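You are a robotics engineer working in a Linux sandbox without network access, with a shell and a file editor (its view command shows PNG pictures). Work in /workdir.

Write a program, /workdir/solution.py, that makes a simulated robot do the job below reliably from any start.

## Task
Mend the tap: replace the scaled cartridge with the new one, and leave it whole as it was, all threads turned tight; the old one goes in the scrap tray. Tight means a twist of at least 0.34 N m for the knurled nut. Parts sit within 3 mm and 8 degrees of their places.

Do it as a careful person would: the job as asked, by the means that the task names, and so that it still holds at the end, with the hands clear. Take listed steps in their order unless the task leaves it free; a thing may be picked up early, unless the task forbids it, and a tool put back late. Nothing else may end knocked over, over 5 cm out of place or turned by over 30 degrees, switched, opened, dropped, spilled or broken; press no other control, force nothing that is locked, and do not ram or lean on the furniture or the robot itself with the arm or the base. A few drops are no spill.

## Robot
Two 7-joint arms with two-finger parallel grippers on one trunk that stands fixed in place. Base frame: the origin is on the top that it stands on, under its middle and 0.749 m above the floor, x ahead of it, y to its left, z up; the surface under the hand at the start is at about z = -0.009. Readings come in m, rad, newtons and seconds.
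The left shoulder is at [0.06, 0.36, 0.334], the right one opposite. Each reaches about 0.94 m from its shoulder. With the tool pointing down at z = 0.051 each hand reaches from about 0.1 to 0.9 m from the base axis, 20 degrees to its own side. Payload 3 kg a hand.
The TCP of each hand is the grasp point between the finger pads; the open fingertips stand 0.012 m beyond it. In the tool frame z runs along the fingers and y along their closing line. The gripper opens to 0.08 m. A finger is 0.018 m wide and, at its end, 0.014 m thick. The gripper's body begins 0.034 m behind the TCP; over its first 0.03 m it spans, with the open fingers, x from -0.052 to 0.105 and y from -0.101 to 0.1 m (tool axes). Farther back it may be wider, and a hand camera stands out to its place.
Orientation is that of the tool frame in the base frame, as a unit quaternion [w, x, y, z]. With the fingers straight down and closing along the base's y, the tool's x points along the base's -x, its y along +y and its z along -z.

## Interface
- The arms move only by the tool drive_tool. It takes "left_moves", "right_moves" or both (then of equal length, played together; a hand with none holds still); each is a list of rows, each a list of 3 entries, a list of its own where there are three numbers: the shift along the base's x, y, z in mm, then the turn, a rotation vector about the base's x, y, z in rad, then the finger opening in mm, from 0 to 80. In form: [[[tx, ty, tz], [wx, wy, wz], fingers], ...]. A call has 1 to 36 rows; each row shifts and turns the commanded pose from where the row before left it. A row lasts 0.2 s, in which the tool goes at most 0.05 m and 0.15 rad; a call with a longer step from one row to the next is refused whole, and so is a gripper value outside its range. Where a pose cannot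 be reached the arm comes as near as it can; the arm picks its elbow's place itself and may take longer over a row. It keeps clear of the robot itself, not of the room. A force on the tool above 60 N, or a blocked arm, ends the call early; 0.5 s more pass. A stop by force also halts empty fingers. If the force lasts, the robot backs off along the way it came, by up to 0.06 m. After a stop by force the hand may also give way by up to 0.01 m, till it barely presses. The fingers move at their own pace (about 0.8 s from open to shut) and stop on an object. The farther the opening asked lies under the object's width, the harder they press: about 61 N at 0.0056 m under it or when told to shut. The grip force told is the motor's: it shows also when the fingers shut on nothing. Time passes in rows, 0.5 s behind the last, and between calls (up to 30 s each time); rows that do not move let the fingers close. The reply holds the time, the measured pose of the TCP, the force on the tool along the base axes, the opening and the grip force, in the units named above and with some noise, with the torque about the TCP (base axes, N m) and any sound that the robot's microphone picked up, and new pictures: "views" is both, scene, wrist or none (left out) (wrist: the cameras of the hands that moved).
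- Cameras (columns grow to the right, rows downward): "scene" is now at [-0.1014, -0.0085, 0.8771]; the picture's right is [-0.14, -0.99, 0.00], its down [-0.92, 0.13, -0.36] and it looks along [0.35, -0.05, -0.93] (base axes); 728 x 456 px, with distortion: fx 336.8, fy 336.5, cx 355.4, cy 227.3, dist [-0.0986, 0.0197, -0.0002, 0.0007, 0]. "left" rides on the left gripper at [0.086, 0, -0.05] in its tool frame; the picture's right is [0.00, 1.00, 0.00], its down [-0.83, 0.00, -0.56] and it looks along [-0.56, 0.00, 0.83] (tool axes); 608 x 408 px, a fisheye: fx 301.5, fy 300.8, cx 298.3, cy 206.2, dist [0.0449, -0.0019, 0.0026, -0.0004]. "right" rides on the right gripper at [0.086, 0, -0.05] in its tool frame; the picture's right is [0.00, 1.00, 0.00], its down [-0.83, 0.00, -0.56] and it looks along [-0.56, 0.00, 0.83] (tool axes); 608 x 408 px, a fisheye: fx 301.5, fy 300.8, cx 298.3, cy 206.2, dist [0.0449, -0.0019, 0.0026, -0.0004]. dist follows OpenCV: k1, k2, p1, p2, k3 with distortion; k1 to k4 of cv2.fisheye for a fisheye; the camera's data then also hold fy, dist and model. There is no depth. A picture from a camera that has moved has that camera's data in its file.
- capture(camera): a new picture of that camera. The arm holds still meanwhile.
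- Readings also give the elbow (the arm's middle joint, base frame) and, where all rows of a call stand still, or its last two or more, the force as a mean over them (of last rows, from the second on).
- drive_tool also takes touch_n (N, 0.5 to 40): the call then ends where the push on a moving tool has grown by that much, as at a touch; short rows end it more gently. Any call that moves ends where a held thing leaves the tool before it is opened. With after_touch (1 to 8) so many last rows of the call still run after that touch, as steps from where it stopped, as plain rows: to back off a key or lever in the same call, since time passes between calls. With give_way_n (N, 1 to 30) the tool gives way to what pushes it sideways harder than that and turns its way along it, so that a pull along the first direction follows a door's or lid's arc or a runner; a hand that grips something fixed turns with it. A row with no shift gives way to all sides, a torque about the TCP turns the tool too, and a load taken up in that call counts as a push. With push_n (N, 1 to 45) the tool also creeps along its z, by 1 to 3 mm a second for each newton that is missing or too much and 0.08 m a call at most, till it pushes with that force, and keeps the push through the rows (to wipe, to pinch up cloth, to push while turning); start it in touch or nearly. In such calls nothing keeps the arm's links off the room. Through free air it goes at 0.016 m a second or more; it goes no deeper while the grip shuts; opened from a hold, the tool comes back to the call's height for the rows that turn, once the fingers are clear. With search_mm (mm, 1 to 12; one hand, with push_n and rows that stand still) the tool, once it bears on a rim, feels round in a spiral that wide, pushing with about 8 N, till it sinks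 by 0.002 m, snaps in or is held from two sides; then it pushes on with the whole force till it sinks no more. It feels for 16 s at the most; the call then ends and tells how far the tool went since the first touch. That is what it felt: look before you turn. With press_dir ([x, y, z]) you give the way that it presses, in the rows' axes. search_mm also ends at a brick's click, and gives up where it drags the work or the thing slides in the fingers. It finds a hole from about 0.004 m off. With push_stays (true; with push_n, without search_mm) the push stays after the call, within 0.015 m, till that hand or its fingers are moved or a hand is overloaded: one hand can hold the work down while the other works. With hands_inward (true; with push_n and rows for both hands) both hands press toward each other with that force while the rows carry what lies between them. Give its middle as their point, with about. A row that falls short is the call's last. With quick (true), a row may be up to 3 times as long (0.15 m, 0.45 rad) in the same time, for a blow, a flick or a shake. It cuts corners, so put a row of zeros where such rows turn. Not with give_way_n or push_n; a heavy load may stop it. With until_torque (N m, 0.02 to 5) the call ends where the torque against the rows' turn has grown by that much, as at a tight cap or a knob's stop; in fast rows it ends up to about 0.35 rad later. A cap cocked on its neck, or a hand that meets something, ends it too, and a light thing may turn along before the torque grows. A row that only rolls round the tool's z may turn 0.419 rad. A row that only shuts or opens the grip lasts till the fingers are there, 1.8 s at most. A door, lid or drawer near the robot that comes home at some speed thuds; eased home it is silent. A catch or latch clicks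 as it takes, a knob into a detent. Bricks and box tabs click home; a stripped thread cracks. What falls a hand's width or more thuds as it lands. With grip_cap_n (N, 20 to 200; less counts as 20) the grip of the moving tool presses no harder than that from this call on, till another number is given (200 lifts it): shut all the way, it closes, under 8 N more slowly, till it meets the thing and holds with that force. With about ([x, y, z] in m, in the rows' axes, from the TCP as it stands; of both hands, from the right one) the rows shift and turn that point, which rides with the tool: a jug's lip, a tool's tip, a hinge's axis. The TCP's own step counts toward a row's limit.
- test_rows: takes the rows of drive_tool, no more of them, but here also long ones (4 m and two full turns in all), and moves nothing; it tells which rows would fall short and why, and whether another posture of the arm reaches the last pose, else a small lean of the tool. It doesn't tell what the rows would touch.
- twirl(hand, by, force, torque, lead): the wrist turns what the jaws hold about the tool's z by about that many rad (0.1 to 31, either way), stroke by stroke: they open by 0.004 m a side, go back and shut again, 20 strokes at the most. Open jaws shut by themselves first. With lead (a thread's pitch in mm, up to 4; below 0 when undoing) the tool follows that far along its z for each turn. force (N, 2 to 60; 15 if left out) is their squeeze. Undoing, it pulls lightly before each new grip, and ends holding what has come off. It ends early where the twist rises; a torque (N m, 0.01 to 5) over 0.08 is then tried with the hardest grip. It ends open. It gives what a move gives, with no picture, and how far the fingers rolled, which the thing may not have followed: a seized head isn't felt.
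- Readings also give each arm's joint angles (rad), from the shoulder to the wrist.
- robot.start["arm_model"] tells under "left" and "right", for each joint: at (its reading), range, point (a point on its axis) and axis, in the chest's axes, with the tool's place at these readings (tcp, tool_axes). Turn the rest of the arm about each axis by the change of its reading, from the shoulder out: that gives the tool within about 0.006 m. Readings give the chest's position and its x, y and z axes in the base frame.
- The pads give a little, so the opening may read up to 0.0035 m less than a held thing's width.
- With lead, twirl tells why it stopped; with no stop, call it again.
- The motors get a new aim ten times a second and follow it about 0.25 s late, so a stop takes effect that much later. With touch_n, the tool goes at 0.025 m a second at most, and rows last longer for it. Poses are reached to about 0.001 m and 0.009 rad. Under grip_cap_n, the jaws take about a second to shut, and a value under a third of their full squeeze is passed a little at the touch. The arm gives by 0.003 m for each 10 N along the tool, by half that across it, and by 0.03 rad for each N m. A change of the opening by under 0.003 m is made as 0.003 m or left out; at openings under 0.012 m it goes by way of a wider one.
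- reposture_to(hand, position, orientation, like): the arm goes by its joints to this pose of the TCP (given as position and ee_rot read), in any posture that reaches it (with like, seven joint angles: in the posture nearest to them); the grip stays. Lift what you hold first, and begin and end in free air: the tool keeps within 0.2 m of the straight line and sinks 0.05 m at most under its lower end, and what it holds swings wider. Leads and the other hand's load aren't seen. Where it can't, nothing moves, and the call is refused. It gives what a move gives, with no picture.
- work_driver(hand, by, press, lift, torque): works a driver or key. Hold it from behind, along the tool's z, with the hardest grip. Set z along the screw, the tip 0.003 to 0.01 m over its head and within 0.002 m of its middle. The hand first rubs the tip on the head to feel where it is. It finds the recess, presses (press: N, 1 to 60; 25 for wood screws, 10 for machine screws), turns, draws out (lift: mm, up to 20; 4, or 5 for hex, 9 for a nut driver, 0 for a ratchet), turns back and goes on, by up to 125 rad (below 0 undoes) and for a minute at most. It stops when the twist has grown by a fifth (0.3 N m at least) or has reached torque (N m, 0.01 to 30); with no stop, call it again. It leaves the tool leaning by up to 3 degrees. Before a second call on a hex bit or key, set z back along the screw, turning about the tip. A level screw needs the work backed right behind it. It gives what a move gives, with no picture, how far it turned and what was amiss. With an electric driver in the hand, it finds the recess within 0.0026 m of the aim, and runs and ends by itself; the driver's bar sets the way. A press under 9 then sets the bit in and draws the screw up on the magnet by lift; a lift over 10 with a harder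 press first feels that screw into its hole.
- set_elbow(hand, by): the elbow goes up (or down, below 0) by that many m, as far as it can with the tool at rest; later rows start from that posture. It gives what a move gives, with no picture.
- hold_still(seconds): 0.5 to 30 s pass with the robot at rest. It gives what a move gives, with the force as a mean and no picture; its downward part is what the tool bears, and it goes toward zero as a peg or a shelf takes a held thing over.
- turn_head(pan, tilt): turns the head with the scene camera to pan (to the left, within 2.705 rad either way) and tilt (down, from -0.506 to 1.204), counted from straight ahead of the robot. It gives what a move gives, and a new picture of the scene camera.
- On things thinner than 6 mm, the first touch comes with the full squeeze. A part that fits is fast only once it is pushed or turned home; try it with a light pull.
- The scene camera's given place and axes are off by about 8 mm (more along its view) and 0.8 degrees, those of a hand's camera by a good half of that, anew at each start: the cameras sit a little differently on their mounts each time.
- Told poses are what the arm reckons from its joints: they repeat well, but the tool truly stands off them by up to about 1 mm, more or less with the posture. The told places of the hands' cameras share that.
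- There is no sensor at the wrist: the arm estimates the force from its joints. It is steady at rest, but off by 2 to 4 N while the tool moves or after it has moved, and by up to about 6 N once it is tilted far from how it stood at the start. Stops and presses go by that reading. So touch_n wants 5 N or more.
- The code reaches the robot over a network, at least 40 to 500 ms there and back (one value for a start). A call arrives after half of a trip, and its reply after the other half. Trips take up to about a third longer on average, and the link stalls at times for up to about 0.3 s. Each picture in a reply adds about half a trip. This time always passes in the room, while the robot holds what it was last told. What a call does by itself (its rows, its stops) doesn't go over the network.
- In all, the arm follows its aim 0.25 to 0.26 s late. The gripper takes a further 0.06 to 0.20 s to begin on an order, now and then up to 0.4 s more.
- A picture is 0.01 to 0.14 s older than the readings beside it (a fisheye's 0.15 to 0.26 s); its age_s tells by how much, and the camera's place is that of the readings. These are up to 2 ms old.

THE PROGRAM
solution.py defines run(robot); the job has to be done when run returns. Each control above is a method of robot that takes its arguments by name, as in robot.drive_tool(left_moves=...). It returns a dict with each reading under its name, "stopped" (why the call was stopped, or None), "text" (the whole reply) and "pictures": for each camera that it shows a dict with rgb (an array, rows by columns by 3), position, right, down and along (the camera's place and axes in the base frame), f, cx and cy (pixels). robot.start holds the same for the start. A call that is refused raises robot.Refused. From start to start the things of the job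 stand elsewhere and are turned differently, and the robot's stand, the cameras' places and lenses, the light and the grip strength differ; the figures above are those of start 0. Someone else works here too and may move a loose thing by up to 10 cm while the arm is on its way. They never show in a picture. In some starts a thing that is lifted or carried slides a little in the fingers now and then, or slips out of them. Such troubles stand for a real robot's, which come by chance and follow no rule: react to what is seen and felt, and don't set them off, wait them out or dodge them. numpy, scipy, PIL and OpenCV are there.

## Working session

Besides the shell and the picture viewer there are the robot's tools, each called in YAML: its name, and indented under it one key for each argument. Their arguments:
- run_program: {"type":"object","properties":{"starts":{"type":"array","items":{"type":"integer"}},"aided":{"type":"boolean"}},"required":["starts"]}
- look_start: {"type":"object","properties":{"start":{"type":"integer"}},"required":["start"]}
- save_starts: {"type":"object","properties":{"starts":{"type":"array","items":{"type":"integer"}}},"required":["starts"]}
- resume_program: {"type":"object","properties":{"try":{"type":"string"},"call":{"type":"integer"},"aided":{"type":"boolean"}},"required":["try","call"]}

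Start 0 reads:
clock: 0.0
left_position: [0.5119, 0.2915, 0.3969]
left_ee_rot: [0.0, 0.0, 1.0, 0.0]
left_force: [0.1, 0.0, 0.1]
left_wrist_torque: [0.0, 0.0, -0.01]
left_gripper_width: 0.0799
left_gripper_force: 0.0
left_joint angles: [0.136, -0.316, 0.014, 2.243, 0.003, 1.215, 0.147]
left_elbow: [0.04, 0.362, 0.6601]
right_position: [0.5418, -0.1356, 0.3463]
right_ee_rot: [0.0, 0.0, 1.0, 0.0]
right_force: [0.0, -0.1, 0.0]
right_wrist_torque: [0.01, 0.0, 0.0]
right_gripper_width: 0.0799
right_gripper_force: 0.1
right_joint angles: [0.346, -0.059, 0.089, 2.101, 0.005, 1.1, 0.431]
right_elbow: [0.1169, -0.332, 0.654]
chest position: [-0.0001, 0.0, 0.334]
chest axes: [[1.0, 0.0, 0.0], [0.0, 1.0, 0.0], [0.0, 0.0, 1.0]]
head pan, tilt: [-0.143, 1.206]
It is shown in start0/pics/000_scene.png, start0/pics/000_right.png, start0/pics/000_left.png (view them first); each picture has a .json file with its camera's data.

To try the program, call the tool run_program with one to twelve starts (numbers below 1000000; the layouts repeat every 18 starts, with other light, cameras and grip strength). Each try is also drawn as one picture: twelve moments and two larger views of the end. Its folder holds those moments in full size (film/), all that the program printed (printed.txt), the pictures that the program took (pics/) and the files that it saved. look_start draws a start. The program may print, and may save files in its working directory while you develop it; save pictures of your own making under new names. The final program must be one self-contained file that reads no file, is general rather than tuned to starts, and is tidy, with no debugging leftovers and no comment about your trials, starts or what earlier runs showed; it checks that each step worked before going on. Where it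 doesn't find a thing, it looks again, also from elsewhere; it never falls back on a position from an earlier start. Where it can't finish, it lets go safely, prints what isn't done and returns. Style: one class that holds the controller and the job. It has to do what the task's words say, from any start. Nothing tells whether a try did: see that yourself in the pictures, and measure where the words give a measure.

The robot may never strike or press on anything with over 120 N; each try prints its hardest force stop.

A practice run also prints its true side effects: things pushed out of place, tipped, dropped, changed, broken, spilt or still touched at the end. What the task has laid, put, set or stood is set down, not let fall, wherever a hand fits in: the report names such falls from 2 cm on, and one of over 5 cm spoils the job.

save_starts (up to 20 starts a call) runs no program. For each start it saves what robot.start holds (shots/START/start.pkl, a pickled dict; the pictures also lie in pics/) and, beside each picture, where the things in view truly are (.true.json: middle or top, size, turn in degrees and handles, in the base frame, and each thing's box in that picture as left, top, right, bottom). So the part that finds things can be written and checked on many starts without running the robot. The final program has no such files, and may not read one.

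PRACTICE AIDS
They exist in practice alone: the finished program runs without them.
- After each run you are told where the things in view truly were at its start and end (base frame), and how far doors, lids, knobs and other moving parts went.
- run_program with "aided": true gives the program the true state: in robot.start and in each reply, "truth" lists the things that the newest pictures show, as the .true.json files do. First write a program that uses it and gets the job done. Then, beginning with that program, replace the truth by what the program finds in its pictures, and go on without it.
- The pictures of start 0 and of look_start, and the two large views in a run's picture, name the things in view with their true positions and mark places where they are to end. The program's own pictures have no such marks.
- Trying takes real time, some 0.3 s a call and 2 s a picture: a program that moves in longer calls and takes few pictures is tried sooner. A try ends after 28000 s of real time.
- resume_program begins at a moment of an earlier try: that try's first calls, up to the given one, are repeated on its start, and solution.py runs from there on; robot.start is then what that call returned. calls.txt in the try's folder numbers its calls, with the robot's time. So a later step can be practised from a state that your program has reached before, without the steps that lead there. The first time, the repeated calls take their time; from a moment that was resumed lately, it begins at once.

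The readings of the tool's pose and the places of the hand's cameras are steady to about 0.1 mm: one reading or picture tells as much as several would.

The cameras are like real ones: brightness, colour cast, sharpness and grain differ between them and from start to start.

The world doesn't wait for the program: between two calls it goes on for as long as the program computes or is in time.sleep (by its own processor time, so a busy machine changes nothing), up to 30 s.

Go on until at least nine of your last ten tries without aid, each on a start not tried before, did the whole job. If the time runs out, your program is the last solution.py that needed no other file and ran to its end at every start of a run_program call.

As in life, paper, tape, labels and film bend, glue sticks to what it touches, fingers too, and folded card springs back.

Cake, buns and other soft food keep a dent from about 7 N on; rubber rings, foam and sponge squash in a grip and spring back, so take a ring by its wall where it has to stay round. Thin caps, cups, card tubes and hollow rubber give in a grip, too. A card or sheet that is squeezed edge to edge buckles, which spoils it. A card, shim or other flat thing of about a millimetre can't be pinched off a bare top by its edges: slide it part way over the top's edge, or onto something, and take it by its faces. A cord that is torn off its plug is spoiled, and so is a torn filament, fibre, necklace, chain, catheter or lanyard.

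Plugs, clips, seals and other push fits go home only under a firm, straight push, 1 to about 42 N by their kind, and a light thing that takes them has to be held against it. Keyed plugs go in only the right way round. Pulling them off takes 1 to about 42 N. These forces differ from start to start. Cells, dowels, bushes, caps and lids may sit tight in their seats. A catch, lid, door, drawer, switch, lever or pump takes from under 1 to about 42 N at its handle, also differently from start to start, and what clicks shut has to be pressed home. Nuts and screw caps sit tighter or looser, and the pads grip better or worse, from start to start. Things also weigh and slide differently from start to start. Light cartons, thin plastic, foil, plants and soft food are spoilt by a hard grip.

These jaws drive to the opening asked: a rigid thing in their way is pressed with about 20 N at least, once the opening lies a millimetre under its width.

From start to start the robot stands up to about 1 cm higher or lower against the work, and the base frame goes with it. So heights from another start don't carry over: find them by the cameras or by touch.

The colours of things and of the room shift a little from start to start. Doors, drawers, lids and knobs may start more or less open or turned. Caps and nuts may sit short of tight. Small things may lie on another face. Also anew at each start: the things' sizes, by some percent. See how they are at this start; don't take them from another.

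```bash
cd /workdir; ls -laR . | head -60; cat start0/pics/*.json; nproc; free -g; python3 -c "import cv2, numpy, scipy; print(cv2.__version__, numpy.__version__, scipy.__version__)"
```

```text
.:
total 16
drwxr-xr-x  4 agent agent 4096 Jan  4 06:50 .
drwxr-xr-x 22 root  root  4096 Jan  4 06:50 ..
drwxr-xr-x  2 agent agent 4096 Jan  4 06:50 pics
drwxr-xr-x  3 agent agent 4096 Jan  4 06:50 start0

./pics:
total 8
drwxr-xr-x 2 agent agent 4096 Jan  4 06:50 .
drwxr-xr-x 4 agent agent 4096 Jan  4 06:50 ..

./start0:
total 12
drwxr-xr-x 3 agent agent 4096 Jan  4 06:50 .
drwxr-xr-x 4 agent agent 4096 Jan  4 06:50 ..
drwxr-xr-x 2 agent agent 4096 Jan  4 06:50 pics

./start0/pics:
total 1152
drwxr-xr-x 2 agent agent   4096 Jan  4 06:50 .
drwxr-xr-x 3 agent agent   4096 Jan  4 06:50 ..
-rw-r--r-- 1 agent agent    273 Jan  1  1970 000_left.json
-rw-r--r-- 1 agent agent 351880 Jan  1  1970 000_left.png
-rw-r--r-- 1 agent agent    274 Jan  1  1970 000_right.json
-rw-r--r-- 1 agent agent 308856 Jan  1  1970 000_right.png
-rw-r--r-- 1 agent agent    279 Jan  1  1970 000_scene.json
-rw-r--r-- 1 agent agent 494634 Jan  1  1970 000_scene.png
{"position": [0.4252, 0.292, 0.4473], "right": [-0.0001, 1.0, -0.0007], "down": [0.8265, 0.0005, 0.5629], "along": [0.5629, -0.0005, -0.8265], "f": 301.5, "cx": 298.3, "cy": 206.2, "fy": 300.8, "dist": [0.0449, -0.0019, 0.0026, -0.0004], "model": "fisheye", "age_s": 0.232}{"position": [0.4555, -0.1352, 0.3967], "right": [-0.0008, 1.0, -0.001], "down": [0.8268, 0.0012, 0.5625], "along": [0.5625, -0.0004, -0.8268], "f": 301.5, "cx": 298.3, "cy": 206.2, "fy": 300.8, "dist": [0.0449, -0.0019, 0.0026, -0.0004], "model": "fisheye", "age_s": 0.205}{"position": [-0.1014, -0.0085, 0.8771], "right": [-0.1428, -0.9898, 0.0], "down": [-0.9246, 0.1334, -0.3569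], "along": [0.3532, -0.051, -0.9342], "f": 336.8, "cx": 355.4, "cy": 227.3, "fy": 336.5, "dist": [-0.0986, 0.0197, -0.0002, 0.0007, 0], "model": "radial", "age_s": 0.025}2
               total        used        free      shared  buff/cache   available
Mem:               3           0           3           0           0           3
Swap:              0           0           0
4.12.0 2.3.5 1.16.1
```

View /workdir/start0/pics/000_scene.png

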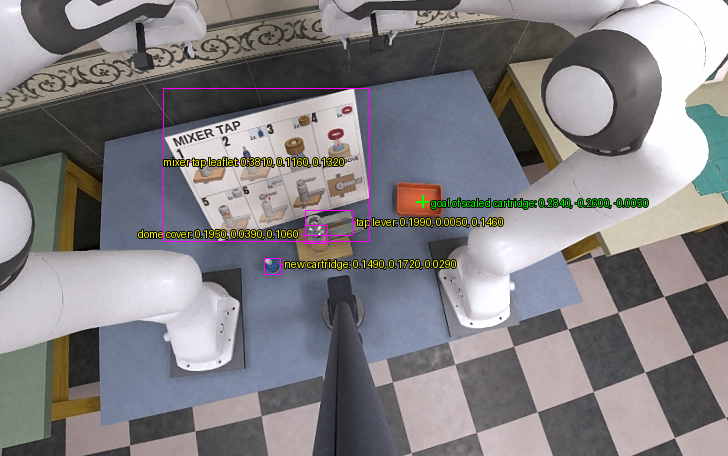

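View /workdir/start0/pics/000_right.png

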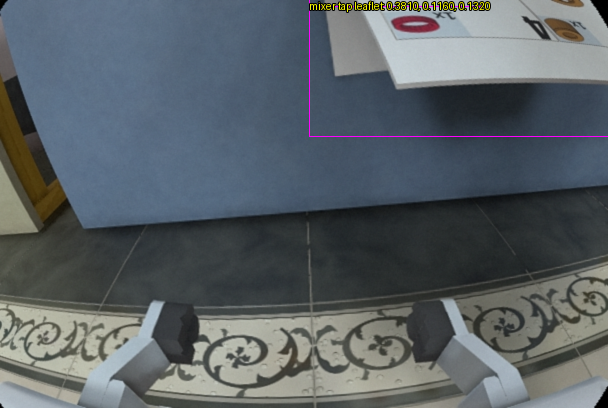

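View /workdir/start0/pics/000_left.png

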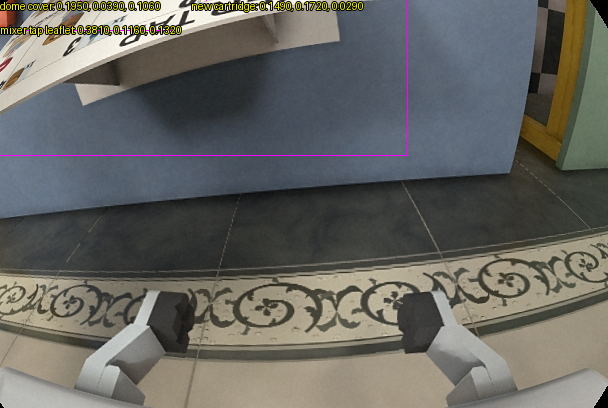

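save_starts:
  starts: [0,1,2,3,4,5,6,7]

```text
shots/0: start.pkl, pics/000_scene.true.json, pics/000_right.true.json, pics/000_left.true.json
shots/1: start.pkl, pics/000_scene.true.json, pics/000_right.true.json, pics/000_left.true.json
shots/2: start.pkl, pics/000_scene.true.json, pics/000_right.true.json, pics/000_left.true.json
shots/3: start.pkl, pics/000_scene.true.json, pics/000_right.true.json, pics/000_left.true.json
shots/4: start.pkl, pics/000_scene.true.json, pics/000_right.true.json, pics/000_left.true.json
shots/5: start.pkl, pics/000_scene.true.json, pics/000_right.true.json, pics/000_left.true.json
shots/6: start.pkl, pics/000_scene.true.json, pics/000_right.true.json, pics/000_left.true.json
shots/7: start.pkl, pics/000_scene.true.json, pics/000_right.true.json, pics/000_left.true.json
```

```bash
cd /workdir; ls -R shots | head -40; cat shots/0/pics/*.true.json
```

```text
shots:
0
1
2
3
4
5
6
7

shots/0:
pics
start.pkl

shots/0/pics:
000_left.json
000_left.png
000_left.true.json
000_right.json
000_right.png
000_right.true.json
000_scene.json
000_scene.png
000_scene.true.json

shots/1:
pics
start.pkl

shots/1/pics:
000_left.json
000_left.png
000_left.true.json
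000_right.json
000_right.png
000_right.true.json
000_scene.json
000_scene.png
000_scene.true.json

{"time_s": 0.0, "things": [{"name": "new cartridge", "centre": [0.149, 0.172, 0.029], "size": [0.034, 0.039, 0.077], "yaw": -23.0, "tilt": 0, "foot_top_z": [-0.009, 0.068], "box": [191, -150, 222, -135]}, {"name": "tap lever", "centre": [0.199, 0.005, 0.146], "size": [0.109, 0.042, 0.034], "yaw": -85.0, "tilt": 3, "foot_top_z": [0.126, 0.166]}, {"name": "dome cover", "centre": [0.195, 0.039, 0.106], "size": [0.052, 0.052, 0.045], "yaw": -85.0, "tilt": 0, "foot_top_z": [0.083, 0.128], "box": [54, -123, 107, -88]}, {"name": "scrap", "top": [0.284, -0.26, -0.005], "size": [0.123, 0.091], "yaw": -102.0}, {"name": "mixer tap leaflet", "centre": [0.381, 0.116, 0.132], "size": [0.446, 0.205, 0.282], "yaw": -81.0, "tilt": 0, "foot_top_z": [-0.009, 0.273], "box": [-62, -93, 407, 155]}]}{"time_s": 0.0, "things": [{"name": "new cartridge", "centre": [0.149, 0.172, 0.029], "size": [0.034, 0.039, 0.077], "yaw": -23.0, "tilt": 0, "foot_top_z": [-0.009, 0.068]}, {"name": "tap lever", "centre": [0.199, 0.005, 0.146], "size": [0.109, 0.042, 0.034], "yaw": -85.0, "tilt": 3, "foot_top_z": [0.126, 0.166]}, {"name": "dome cover", "centre": [0.195, 0.039, 0.106], "size": [0.052, 0.052, 0.045], "yaw": -85.0, "tilt": 0, "foot_top_z": [0.083, 0.128]}, {"name": "scrap", "top": [0.284, -0.26, -0.005], "size": [0.123, 0.091], "yaw": -102.0}, {"name": "mixer tap leaflet", "centre": [0.381, 0.116, 0.132], "size": [0.446, 0.205, 0.282], "yaw": -81.0, "tilt": 0, "foot_top_z": [-0.009, 0.273], "box": [309, -133, 656, 136]}]}{"time_s": 0.0, "things": [{"name": "new cartridge", "centre": [0.149, 0.172, 0.029], "size": [0.034, 0.039, 0.077], "yaw": -23.0, "tilt": 0, "foot_top_z": [-0.009, 0.068], "box": [264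, 258, 280, 274]}, {"name": "tap lever", "centre": [0.199, 0.005, 0.146], "size": [0.109, 0.042, 0.034], "yaw": -85.0, "tilt": 3, "foot_top_z": [0.126, 0.166], "box": [305, 210, 352, 235]}, {"name": "dome cover", "centre": [0.195, 0.039, 0.106], "size": [0.052, 0.052, 0.045], "yaw": -85.0, "tilt": 0, "foot_top_z": [0.083, 0.128], "box": [305, 225, 327, 243]}, {"name": "scrap", "top": [0.284, -0.26, -0.005], "size": [0.123, 0.091], "yaw": -102.0}, {"name": "mixer tap leaflet", "centre": [0.381, 0.116, 0.132], "size": [0.446, 0.205, 0.282], "yaw": -81.0, "tilt": 0, "foot_top_z": [-0.009, 0.273], "box": [163, 88, 369, 241]}]}
```

save_starts:
  starts: [8,9,10,11,12,13,14,15,16,17]

```text
shots/8: start.pkl, pics/000_scene.true.json, pics/000_right.true.json, pics/000_left.true.json
shots/9: start.pkl, pics/000_scene.true.json, pics/000_right.true.json, pics/000_left.true.json
shots/10: start.pkl, pics/000_scene.true.json, pics/000_right.true.json, pics/000_left.true.json
shots/11: start.pkl, pics/000_scene.true.json, pics/000_right.true.json, pics/000_left.true.json
shots/12: start.pkl, pics/000_scene.true.json, pics/000_right.true.json, pics/000_left.true.json
shots/13: start.pkl, pics/000_scene.true.json, pics/000_right.true.json, pics/000_left.true.json
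shots/14: start.pkl, pics/000_scene.true.json, pics/000_right.true.json, pics/000_left.true.json
shots/15: start.pkl, pics/000_scene.true.json, pics/000_right.true.json, pics/000_left.true.json
shots/16: start.pkl, pics/000_scene.true.json, pics/000_right.true.json, pics/000_left.true.json
shots/17: start.pkl, pics/000_scene.true.json, pics/000_right.true.json, pics/000_left.true.json
```

```bash
cd /workdir; python3 -c "
import pickle, json
d=pickle.load(open('shots/0/start.pkl','rb'))
for k,v in d.items():
    if k=='pictures':
        for c,p in v.items(): print(c,{a:(b if a!='rgb' else b.shape) for a,b in p.items()})
    else: print(k,repr(v))
for s in range(18):
    d=pickle.load(open(f'shots/{s}/start.pkl','rb'))
    print(s, d['left_position'], d['right_position'], [ (k,v) for k,v in d.items() if 'head' in k])
    for t in json.load(open(f'shots/{s}/pics/000_scene.true.json'))['things']:
        print('   ',{k:v for k,v in t.items() if k!='box'})
"
python3 -c "
from PIL import Image
for g in range(3):
    W=Image.new('RGB',(728*2,456*3))
    for i in range(6):
        W.paste(Image.open(f'/workdir/shots/{g*6+i}/pics/000_scene.png'),((i%2)*728,(i//2)*456))
    W.save(f'/workdir/pics/sheet{g}.png')
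"
```

```text
stopped None
text 'clock: 0.0\nleft_position: [0.5119, 0.2915, 0.3969]\nleft_ee_rot: [0.0, 0.0, 1.0, 0.0]\nleft_force: [0.1, 0.0, 0.1]\nleft_wrist_torque: [0.0, 0.0, -0.01]\nleft_gripper_width: 0.0799\nleft_gripper_force: 0.0\nleft_joint angles: [0.136, -0.316, 0.014, 2.243, 0.003, 1.215, 0.147]\nleft_elbow: [0.04, 0.362, 0.6601]\nright_position: [0.5418, -0.1356, 0.3463]\nright_ee_rot: [0.0, 0.0, 1.0, 0.0]\nright_force: [0.0, -0.1, 0.0]\nright_wrist_torque: [0.01, 0.0, 0.0]\nright_gripper_width: 0.0799\nright_gripper_force: 0.1\nright_joint angles: [0.346, -0.059, 0.089, 2.101, 0.005, 1.1, 0.431]\nright_elbow: [0.1169, -0.332, 0.654]\nchest position: [-0.0001, 0.0, 0.334]\nchest axes: [[1.0, 0.0, 0.0], [0.0, 1.0, 0.0], [0.0, 0.0, 1.0]]\nhead pan, tilt: [-0.143, 1.206]'
clock 0.0
left_position [0.5119, 0.2915, 0.3969]
left_ee_rot [0.0, 0.0, 1.0, 0.0]
left_force [0.1, 0.0, 0.1]
left_wrist_torque [0.0, 0.0, -0.01]
left_gripper_width 0.0799
left_gripper_force 0.0
left_joint angles [0.136, -0.316, 0.014, 2.243, 0.003, 1.215, 0.147]
left_elbow [0.04, 0.362, 0.6601]
right_position [0.5418, -0.1356, 0.3463]
right_ee_rot [0.0, 0.0, 1.0, 0.0]
right_force [0.0, -0.1, 0.0]
right_wrist_torque [0.01, 0.0, 0.0]
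right_gripper_width 0.0799
right_gripper_force 0.1
right_joint angles [0.346, -0.059, 0.089, 2.101, 0.005, 1.1, 0.431]
right_elbow [0.1169, -0.332, 0.654]
chest position [-0.0001, 0.0, 0.334]
chest axes [[1.0, 0.0, 0.0], [0.0, 1.0, 0.0], [0.0, 0.0, 1.0]]
head pan, tilt [-0.143, 1.206]
scene {'position': array([-0.1014, -0.0085,  0.8771]), 'right': array([-0.1428, -0.9898,  0.    ]), 'down': array([-0.9246,  0.1334, -0.3569]), 'along': array([ 0.3532, -0.051 , -0.9342]), 'f': 336.8, 'cx': 355.4, 'cy': 227.3, 'fy': 336.5, 'dist': array([-0.0986,  0.0197, -0.0002,  0.0007,  0.    ]), 'model': 'radial', 'age_s': 0.025, 'rgb': (456, 728, 3)}
right {'position': array([ 0.4555, -0.1352,  0.3967]), 'right': array([-8.e-04,  1.e+00, -1.e-03]), 'down': array([0.8268, 0.0012, 0.5625]), 'along': array([ 5.625e-01, -4.000e-04, -8.268e-01]), 'f': 301.5, 'cx': 298.3, 'cy': 206.2, 'fy': 300.8, 'dist': array([ 0.0449, -0.0019,  0.0026, -0.0004]), 'model': 'fisheye', 'age_s': 0.205, 'rgb': (408, 608, 3)}
left {'position': array([0.4252, 0.292 , 0.4473]), 'right': array([-1.e-04,  1.e+00, -7.e-04]), 'down': array([8.265e-01, 5.000e-04, 5.629e-01]), 'along': array([ 5.629e-01, -5.000e-04, -8.265e-01]), 'f': 301.5, 'cx': 298.3, 'cy': 206.2, 'fy': 300.8, 'dist': array([ 0.0449, -0.0019,  0.0026, -0.0004]), 'model': 'fisheye', 'age_s': 0.232, 'rgb': (408, 608, 3)}
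arm_model {'left': {'at': [0.13561, -0.3166, 0.01361, 2.24222, 0.00419, 1.2151, 0.14661], 'range': [[-2.86234, 2.86234], [-1.72788, 1.72788], [-2.86234, 2.86234], [0.10472, 3.03687], [-2.86234, 2.86234], [-0.57596, 3.12414], [-3.64774, 2.07694]], 'point': [[0.06, 0.36, 0.0], [0.06, 0.36, 0.0], [-0.0375, 0.3733, 0.3003], [0.0401, 0.3616, 0.326], [0.4246, 0.3043, 0.2699], [0.4246, 0.3043, 0.2699], [0.5117, 0.2914, 0.163]], 'axis': [[0.0, 0.0, -1.0], [0.1352, 0.9908, 0.0], [0.3084, -0.0421, -0.9503], [0.1479, 0.989, 0.0042], [-0.9276, 0.1373, 0.3475], [0.1465, 0.9892, 0.0003], [-0.0007, -0.0002, 1.0]], 'slides': [False, False, False, False, False, False, False], 'tcp': [0.5118, 0.2915, 0.063], 'tool_axes': [[-1.0, 0.0005, -0.0007], [0.0005, 1.0, 0.0002], [0.0007, 0.0002, -1.0]]}, 'right': {'at': [0.34592, -0.05882, 0.08849, 2.10103, 0.00576, 1.09903, 0.43127], 'range': [[-2.86234, 2.86234], [-1.72788, 1.72788], [-2.86234, 2.86234], [0.10472, 3.03687], [-2.86234, 2.86234], [-0.57596, 3.12414], [-3.64774, 2.07694]], 'point': [[0.06, -0.36, 0.0], [0.06, -0.36, 0.0], [0.0425, -0.3663, 0.3155], [0.1172, -0.3316, 0.3203], [0.4618, -0.1724, 0.2193], [0.4618, -0.1724, 0.2193], [0.5417, -0.1356, 0.1123]], 'axis': [[0.0, 0.0, 1.0], [-0.3391, 0.9408, 0.0], [-0.0553, -0.0199, 0.9983], [-0.4208, 0.9071, -0.0052], [0.8091, 0.3727, -0.4544], [-0.4185, 0.9082, -0.0001], [0.0002, -0.0001, -1.0]], 'slides': [False, False, False, False, False, False, False], 'tcp': [0.5417, -0.1356, 0.0123], 'tool_axes': [[-1.0, -0.0005, -0.0002], [-0.0005, 1.0, -0.0001], [0.0002, -0.0001, -1.0]]}}
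0 [0.5119, 0.2915, 0.3969] [0.5418, -0.1356, 0.3463] [('head pan, tilt', [-0.143, 1.206])]
    {'name': 'new cartridge', 'centre': [0.149, 0.172, 0.029], 'size': [0.034, 0.039, 0.077], 'yaw': -23.0, 'tilt': 0, 'foot_top_z': [-0.009, 0.068]}
    {'name': 'tap lever', 'centre': [0.199, 0.005, 0.146], 'size': [0.109, 0.042, 0.034], 'yaw': -85.0, 'tilt': 3, 'foot_top_z': [0.126, 0.166]}
    {'name': 'dome cover', 'centre': [0.195, 0.039, 0.106], 'size': [0.052, 0.052, 0.045], 'yaw': -85.0, 'tilt': 0, 'foot_top_z': [0.083, 0.128]}
    {'name': 'scrap', 'top': [0.284, -0.26, -0.005], 'size': [0.123, 0.091], 'yaw': -102.0}
    {'name': 'mixer tap leaflet', 'centre': [0.381, 0.116, 0.132], 'size': [0.446, 0.205, 0.282], 'yaw': -81.0, 'tilt': 0, 'foot_top_z': [-0.009, 0.273]}
1 [0.4882, 0.3336, 0.3464] [0.5626, -0.0494, 0.361] [('head pan, tilt', [0.168, 1.178])]
    {'name': 'new cartridge', 'centre': [0.193, 0.189, 0.029], 'size': [0.034, 0.039, 0.077], 'yaw': 167.0, 'tilt': 0, 'foot_top_z': [-0.009, 0.068]}
    {'name': 'tap lever', 'centre': [0.263, 0.049, 0.147], 'size': [0.11, 0.043, 0.035], 'yaw': -99.0, 'tilt': 2, 'foot_top_z': [0.127, 0.166]}
    {'name': 'dome cover', 'centre': [0.269, 0.082, 0.106], 'size': [0.052, 0.052, 0.045], 'yaw': -99.0, 'tilt': 0, 'foot_top_z': [0.084, 0.129]}
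    {'name': 'scrap', 'top': [0.203, -0.19, -0.005], 'size': [0.115, 0.089], 'yaw': -98.0}
    {'name': 'mixer tap leaflet', 'centre': [0.597, 0.141, 0.121], 'size': [0.413, 0.189, 0.261], 'yaw': -86.0, 'tilt': 0, 'foot_top_z': [-0.009, 0.252]}
2 [0.4445, 0.2936, 0.3849] [0.4788, -0.0775, 0.3571] [('head pan, tilt', [-0.129, 1.185])]
    {'name': 'new cartridge', 'centre': [0.249, 0.232, 0.036], 'size': [0.037, 0.043, 0.084], 'yaw': 142.0, 'tilt': 0, 'foot_top_z': [-0.006, 0.079]}
    {'name': 'tap lever', 'centre': [0.236, 0.026, 0.165], 'size': [0.12, 0.046, 0.038], 'yaw': -82.0, 'tilt': 2, 'foot_top_z': [0.143, 0.186]}
    {'name': 'dome cover', 'centre': [0.231, 0.063, 0.12], 'size': [0.056, 0.056, 0.05], 'yaw': -82.0, 'tilt': 0, 'foot_top_z': [0.096, 0.145]}
    {'name': 'scrap', 'top': [0.221, -0.162, -0.002], 'size': [0.122, 0.093], 'yaw': -111.0}
    {'name': 'mixer tap leaflet', 'centre': [0.507, 0.044, 0.135], 'size': [0.446, 0.205, 0.282], 'yaw': -73.0, 'tilt': 0, 'foot_top_z': [-0.006, 0.276]}
    {'name': 'scrap tray', 'centre': [0.221, -0.162, 0.008], 'size': [0.128, 0.099, 0.027], 'yaw': -111.0, 'tilt': 0, 'foot_top_z': [-0.006, 0.022]}
3 [0.4522, 0.2938, 0.4267] [0.4788, -0.0786, 0.4027] [('head pan, tilt', [-0.035, 1.185])]
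    {'name': 'new cartridge', 'centre': [0.172, 0.089, 0.038], 'size': [0.035, 0.04, 0.079], 'yaw': -75.0, 'tilt': 0, 'foot_top_z': [-0.002, 0.077]}
    {'name': 'tap lever', 'centre': [0.26, 0.081, 0.158], 'size': [0.112, 0.043, 0.035], 'yaw': -105.0, 'tilt': 3, 'foot_top_z': [0.137, 0.178]}
    {'name': 'dome cover', 'centre': [0.269, 0.115, 0.116], 'size': [0.053, 0.053, 0.046], 'yaw': -105.0, 'tilt': 0, 'foot_top_z': [0.093, 0.14]}
    {'name': 'scrap', 'top': [0.159, -0.18, 0.002], 'size': [0.119, 0.088], 'yaw': -127.0}
    {'name': 'mixer tap leaflet', 'centre': [0.492, 0.125, 0.14], 'size': [0.451, 0.207, 0.285], 'yaw': -107.0, 'tilt': 0, 'foot_top_z': [-0.002, 0.283]}
4 [0.475, 0.4746, 0.353] [0.519, -0.006, 0.3658] [('head pan, tilt', [0.194, 1.216])]
    {'name': 'new cartridge', 'centre': [0.085, 0.171, 0.032], 'size': [0.034, 0.04, 0.079], 'yaw': 148.0, 'tilt': 0, 'foot_top_z': [-0.008, 0.071]}
    {'name': 'tap lever', 'centre': [0.255, 0.117, 0.151], 'size': [0.112, 0.043, 0.035], 'yaw': -82.0, 'tilt': 2, 'foot_top_z': [0.131, 0.171]}
    {'name': 'dome cover', 'centre': [0.25, 0.151, 0.11], 'size': [0.053, 0.053, 0.046], 'yaw': -82.0, 'tilt': 0, 'foot_top_z': [0.087, 0.133]}
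    {'name': 'scrap', 'top': [0.17, -0.088, -0.004], 'size': [0.117, 0.093], 'yaw': -115.0}
    {'name': 'mixer tap leaflet', 'centre': [0.545, 0.267, 0.126], 'size': [0.425, 0.195, 0.268], 'yaw': -64.0, 'tilt': 0, 'foot_top_z': [-0.008, 0.261]}
5 [0.5413, 0.4059, 0.3538] [0.4811, -0.0637, 0.3731] [('head pan, tilt', [0.173, 1.1])]
    {'name': 'new cartridge', 'centre': [0.242, 0.225, 0.038], 'size': [0.035, 0.041, 0.081], 'yaw': -68.0, 'tilt': 0, 'foot_top_z': [-0.003, 0.078]}
    {'name': 'tap lever', 'centre': [0.255, 0.058, 0.16], 'size': [0.115, 0.044, 0.036], 'yaw': -88.0, 'tilt': 3, 'foot_top_z': [0.14, 0.181]}
    {'name': 'dome cover', 'centre': [0.253, 0.093, 0.118], 'size': [0.054, 0.054, 0.048], 'yaw': -88.0, 'tilt': 0, 'foot_top_z': [0.094, 0.142]}
    {'name': 'scrap', 'top': [0.265, -0.113, 0.001], 'size': [0.117, 0.092], 'yaw': -92.0}
    {'name': 'mixer tap leaflet', 'centre': [0.547, -0.026, 0.126], 'size': [0.408, 0.187, 0.258], 'yaw': -74.0, 'tilt': 0, 'foot_top_z': [-0.003, 0.255]}
    {'name': 'scrap tray', 'centre': [0.265, -0.113, 0.011], 'size': [0.123, 0.098, 0.028], 'yaw': -92.0, 'tilt': 0, 'foot_top_z': [-0.003, 0.025]}
6 [0.5266, 0.3418, 0.3508] [0.5136, -0.1297, 0.3693] [('head pan, tilt', [-0.079, 1.201])]
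    {'name': 'new cartridge', 'centre': [0.105, 0.221, 0.037], 'size': [0.034, 0.039, 0.077], 'yaw': -12.0, 'tilt': 0, 'foot_top_z': [-0.001, 0.075]}
    {'name': 'tap lever', 'centre': [0.247, 0.014, 0.153], 'size': [0.109, 0.042, 0.034], 'yaw': -85.0, 'tilt': 3, 'foot_top_z': [0.134, 0.173]}
    {'name': 'dome cover', 'centre': [0.244, 0.048, 0.113], 'size': [0.051, 0.051, 0.045], 'yaw': -85.0, 'tilt': 0, 'foot_top_z': [0.091, 0.136]}
    {'name': 'scrap', 'top': [0.359, -0.157, 0.003], 'size': [0.123, 0.089], 'yaw': -101.0}
    {'name': 'mixer tap leaflet', 'centre': [0.531, -0.01, 0.138], 'size': [0.443, 0.203, 0.28], 'yaw': -84.0, 'tilt': 0, 'foot_top_z': [-0.001, 0.278]}
    {'name': 'scrap tray', 'centre': [0.359, -0.157, 0.013], 'size': [0.129, 0.095, 0.028], 'yaw': -101.0, 'tilt': 0, 'foot_top_z': [-0.001, 0.026]}
7 [0.4404, 0.4023, 0.3518] [0.678, -0.1229, 0.3949] [('head pan, tilt', [0.321, 1.189])]
    {'name': 'new cartridge', 'centre': [0.324, 0.289, 0.03], 'size': [0.035, 0.041, 0.081], 'yaw': -94.0, 'tilt': 0, 'foot_top_z': [-0.01, 0.071]}
    {'name': 'tap lever', 'centre': [0.254, 0.043, 0.153], 'size': [0.115, 0.044, 0.036], 'yaw': -92.0, 'tilt': 3, 'foot_top_z': [0.132, 0.173]}
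    {'name': 'dome cover', 'centre': [0.255, 0.078, 0.111], 'size': [0.054, 0.054, 0.047], 'yaw': -92.0, 'tilt': 0, 'foot_top_z': [0.087, 0.134]}
    {'name': 'scrap', 'top': [0.167, -0.11, -0.006], 'size': [0.117, 0.088], 'yaw': -122.0}
    {'name': 'mixer tap leaflet', 'centre': [0.529, 0.001, 0.124], 'size': [0.423, 0.194, 0.267], 'yaw': -82.0, 'tilt': 0, 'foot_top_z': [-0.01, 0.257]}
8 [0.563, 0.1967, 0.3761] [0.5725, -0.3594, 0.3492] [('head pan, tilt', [0.0, 1.251])]
    {'name': 'new cartridge', 'centre': [0.112, 0.085, 0.037], 'size': [0.036, 0.041, 0.081], 'yaw': 61.0, 'tilt': 0, 'foot_top_z': [-0.004, 0.078]}
    {'name': 'tap lever', 'centre': [0.236, -0.027, 0.161], 'size': [0.116, 0.045, 0.036], 'yaw': -105.0, 'tilt': 2, 'foot_top_z': [0.14, 0.181]}
    {'name': 'dome cover', 'centre': [0.245, 0.008, 0.118], 'size': [0.054, 0.054, 0.048], 'yaw': -105.0, 'tilt': 0, 'foot_top_z': [0.094, 0.142]}
    {'name': 'scrap', 'top': [0.087, -0.159, 0.0], 'size': [0.123, 0.087], 'yaw': -76.0}
    {'name': 'mixer tap leaflet', 'centre': [0.495, -0.163, 0.122], 'size': [0.397, 0.182, 0.251], 'yaw': -109.0, 'tilt': 0, 'foot_top_z': [-0.004, 0.247]}
9 [0.3897, 0.3413, 0.4225] [0.6543, 0.0022, 0.3193] [('head pan, tilt', [-0.11, 1.176])]
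    {'name': 'new cartridge', 'centre': [0.27, 0.258, 0.035], 'size': [0.035, 0.04, 0.079], 'yaw': 139.0, 'tilt': 0, 'foot_top_z': [-0.005, 0.075]}
    {'name': 'tap lever', 'centre': [0.253, 0.091, 0.155], 'size': [0.113, 0.044, 0.035], 'yaw': -87.0, 'tilt': 2, 'foot_top_z': [0.135, 0.175]}
    {'name': 'dome cover', 'centre': [0.252, 0.126, 0.114], 'size': [0.053, 0.053, 0.047], 'yaw': -87.0, 'tilt': 0, 'foot_top_z': [0.09, 0.137]}
    {'name': 'scrap', 'top': [0.233, -0.179, -0.001], 'size': [0.115, 0.088], 'yaw': -102.0}
    {'name': 'mixer tap leaflet', 'centre': [0.475, 0.131, 0.133], 'size': [0.436, 0.2, 0.276], 'yaw': -94.0, 'tilt': 0, 'foot_top_z': [-0.005, 0.271]}
10 [0.5015, 0.3054, 0.3681] [0.6494, -0.1124, 0.3398] [('head pan, tilt', [-0.159, 1.145])]
    {'name': 'new cartridge', 'centre': [0.28, 0.182, 0.036], 'size': [0.035, 0.041, 0.08], 'yaw': 8.0, 'tilt': 0, 'foot_top_z': [-0.004, 0.076]}
    {'name': 'tap lever', 'centre': [0.269, 0.036, 0.158], 'size': [0.114, 0.044, 0.036], 'yaw': -80.0, 'tilt': 3, 'foot_top_z': [0.138, 0.179]}
    {'name': 'dome cover', 'centre': [0.263, 0.071, 0.116], 'size': [0.054, 0.054, 0.047], 'yaw': -80.0, 'tilt': 0, 'foot_top_z': [0.093, 0.14]}
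    {'name': 'scrap', 'top': [0.25, -0.212, 0.0], 'size': [0.123, 0.089], 'yaw': -51.0}
    {'name': 'mixer tap leaflet', 'centre': [0.616, -0.024, 0.132], 'size': [0.431, 0.197, 0.272], 'yaw': -64.0, 'tilt': 0, 'foot_top_z': [-0.004, 0.268]}
11 [0.4403, 0.3685, 0.3188] [0.485, -0.0022, 0.3931] [('head pan, tilt', [-0.127, 1.19])]
    {'name': 'new cartridge', 'centre': [0.318, 0.234, 0.036], 'size': [0.034, 0.04, 0.078], 'yaw': 9.0, 'tilt': 0, 'foot_top_z': [-0.003, 0.075]}
    {'name': 'tap lever', 'centre': [0.232, 0.086, 0.155], 'size': [0.111, 0.043, 0.035], 'yaw': -86.0, 'tilt': 2, 'foot_top_z': [0.135, 0.174]}
    {'name': 'dome cover', 'centre': [0.23, 0.12, 0.114], 'size': [0.052, 0.052, 0.046], 'yaw': -86.0, 'tilt': 0, 'foot_top_z': [0.091, 0.137]}
    {'name': 'scrap', 'top': [0.209, -0.193, 0.001], 'size': [0.116, 0.087], 'yaw': -105.0}
    {'name': 'mixer tap leaflet', 'centre': [0.492, 0.173, 0.131], 'size': [0.425, 0.195, 0.268], 'yaw': -86.0, 'tilt': 0, 'foot_top_z': [-0.003, 0.265]}
12 [0.4529, 0.2704, 0.3431] [0.5607, -0.2032, 0.334] [('head pan, tilt', [0.216, 1.058])]
    {'name': 'new cartridge', 'centre': [0.196, 0.177, 0.034], 'size': [0.035, 0.04, 0.079], 'yaw': 42.0, 'tilt': 0, 'foot_top_z': [-0.005, 0.074]}
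    {'name': 'tap lever', 'centre': [0.265, -0.001, 0.155], 'size': [0.113, 0.044, 0.035], 'yaw': -91.0, 'tilt': 3, 'foot_top_z': [0.135, 0.175]}
    {'name': 'dome cover', 'centre': [0.265, 0.034, 0.113], 'size': [0.053, 0.053, 0.047], 'yaw': -91.0, 'tilt': 0, 'foot_top_z': [0.09, 0.137]}
    {'name': 'scrap', 'top': [0.295, -0.147, -0.001], 'size': [0.115, 0.088], 'yaw': -68.0}
    {'name': 'mixer tap leaflet', 'centre': [0.557, -0.111, 0.122], 'size': [0.402, 0.185, 0.254], 'yaw': -70.0, 'tilt': 0, 'foot_top_z': [-0.005, 0.249]}
    {'name': 'scrap tray', 'centre': [0.295, -0.147, 0.008], 'size': [0.12, 0.093, 0.026], 'yaw': -68.0, 'tilt': 0, 'foot_top_z': [-0.005, 0.021]}
13 [0.5075, 0.15, 0.4006] [0.5076, -0.3275, 0.423] [('head pan, tilt', [0.077, 1.173])]
    {'name': 'new cartridge', 'centre': [0.353, -0.048, 0.035], 'size': [0.035, 0.04, 0.079], 'yaw': 175.0, 'tilt': 0, 'foot_top_z': [-0.004, 0.075]}
    {'name': 'tap lever', 'centre': [0.249, -0.023, 0.155], 'size': [0.112, 0.043, 0.035], 'yaw': -94.0, 'tilt': 2, 'foot_top_z': [0.135, 0.175]}
    {'name': 'dome cover', 'centre': [0.251, 0.012, 0.114], 'size': [0.053, 0.053, 0.046], 'yaw': -94.0, 'tilt': 0, 'foot_top_z': [0.091, 0.137]}
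    {'name': 'scrap', 'top': [0.272, -0.143, -0.001], 'size': [0.118, 0.09], 'yaw': -97.0}
    {'name': 'mixer tap leaflet', 'centre': [0.511, 0.027, 0.123], 'size': [0.402, 0.185, 0.254], 'yaw': -102.0, 'tilt': 0, 'foot_top_z': [-0.004, 0.25]}
14 [0.5191, 0.2713, 0.3773] [0.5002, -0.176, 0.3454] [('head pan, tilt', [0.059, 1.1])]
    {'name': 'new cartridge', 'centre': [0.441, 0.164, 0.042], 'size': [0.037, 0.043, 0.086], 'yaw': -113.0, 'tilt': 0, 'foot_top_z': [-0.001, 0.085]}
    {'name': 'tap lever', 'centre': [0.264, 0.039, 0.172], 'size': [0.122, 0.047, 0.038], 'yaw': -100.0, 'tilt': 2, 'foot_top_z': [0.15, 0.193]}
    {'name': 'dome cover', 'centre': [0.271, 0.076, 0.127], 'size': [0.057, 0.057, 0.05], 'yaw': -100.0, 'tilt': 0, 'foot_top_z': [0.102, 0.152]}
    {'name': 'scrap', 'top': [0.298, -0.189, 0.003], 'size': [0.12, 0.093], 'yaw': -65.0}
    {'name': 'mixer tap leaflet', 'centre': [0.595, -0.047, 0.141], 'size': [0.449, 0.206, 0.283], 'yaw': -106.0, 'tilt': 0, 'foot_top_z': [-0.001, 0.282]}
    {'name': 'scrap tray', 'centre': [0.298, -0.189, 0.013], 'size': [0.126, 0.099, 0.028], 'yaw': -65.0, 'tilt': 0, 'foot_top_z': [-0.001, 0.027]}
15 [0.6563, 0.2149, 0.3381] [0.4971, -0.1922, 0.4224] [('head pan, tilt', [-0.311, 1.162])]
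    {'name': 'new cartridge', 'centre': [0.277, 0.119, 0.04], 'size': [0.036, 0.041, 0.082], 'yaw': -94.0, 'tilt': 0, 'foot_top_z': [-0.001, 0.08]}
    {'name': 'tap lever', 'centre': [0.244, -0.03, 0.163], 'size': [0.116, 0.045, 0.036], 'yaw': -96.0, 'tilt': 2, 'foot_top_z': [0.143, 0.184]}
    {'name': 'dome cover', 'centre': [0.247, 0.006, 0.121], 'size': [0.055, 0.055, 0.048], 'yaw': -96.0, 'tilt': 0, 'foot_top_z': [0.097, 0.145]}
    {'name': 'scrap', 'top': [0.249, -0.196, 0.003], 'size': [0.123, 0.092], 'yaw': -69.0}
    {'name': 'mixer tap leaflet', 'centre': [0.483, -0.078, 0.132], 'size': [0.422, 0.193, 0.266], 'yaw': -99.0, 'tilt': 0, 'foot_top_z': [-0.001, 0.265]}
16 [0.5225, 0.0449, 0.3907] [0.5312, -0.4439, 0.4179] [('head pan, tilt', [-0.033, 1.178])]
    {'name': 'new cartridge', 'centre': [0.216, 0.104, 0.036], 'size': [0.037, 0.043, 0.084], 'yaw': -27.0, 'tilt': 0, 'foot_top_z': [-0.006, 0.078]}
    {'name': 'tap lever', 'centre': [0.244, -0.063, 0.163], 'size': [0.119, 0.046, 0.038], 'yaw': -100.0, 'tilt': 2, 'foot_top_z': [0.142, 0.184]}
    {'name': 'dome cover', 'centre': [0.251, -0.027, 0.119], 'size': [0.056, 0.056, 0.049], 'yaw': -100.0, 'tilt': 0, 'foot_top_z': [0.094, 0.144]}
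    {'name': 'scrap', 'top': [0.258, -0.282, -0.002], 'size': [0.123, 0.094], 'yaw': -131.0}
    {'name': 'mixer tap leaflet', 'centre': [0.56, -0.182, 0.125], 'size': [0.414, 0.19, 0.262], 'yaw': -108.0, 'tilt': 0, 'foot_top_z': [-0.006, 0.255]}
17 [0.481, 0.0651, 0.3915] [0.4926, -0.453, 0.3782] [('head pan, tilt', [-0.559, 1.206])]
    {'name': 'new cartridge', 'centre': [0.321, -0.13, 0.038], 'size': [0.034, 0.04, 0.079], 'yaw': -159.0, 'tilt': 0, 'foot_top_z': [-0.001, 0.078]}
    {'name': 'tap lever', 'centre': [0.23, -0.067, 0.158], 'size': [0.112, 0.043, 0.035], 'yaw': -99.0, 'tilt': 2, 'foot_top_z': [0.138, 0.178]}
    {'name': 'dome cover', 'centre': [0.236, -0.033, 0.117], 'size': [0.053, 0.053, 0.046], 'yaw': -99.0, 'tilt': 0, 'foot_top_z': [0.094, 0.14]}
    {'name': 'scrap', 'top': [0.093, -0.15, 0.003], 'size': [0.121, 0.09], 'yaw': -95.0}
    {'name': 'mixer tap leaflet', 'centre': [0.519, -0.075, 0.13], 'size': [0.415, 0.19, 0.262], 'yaw': -88.0, 'tilt': 0, 'foot_top_z': [-0.001, 0.261]}
```

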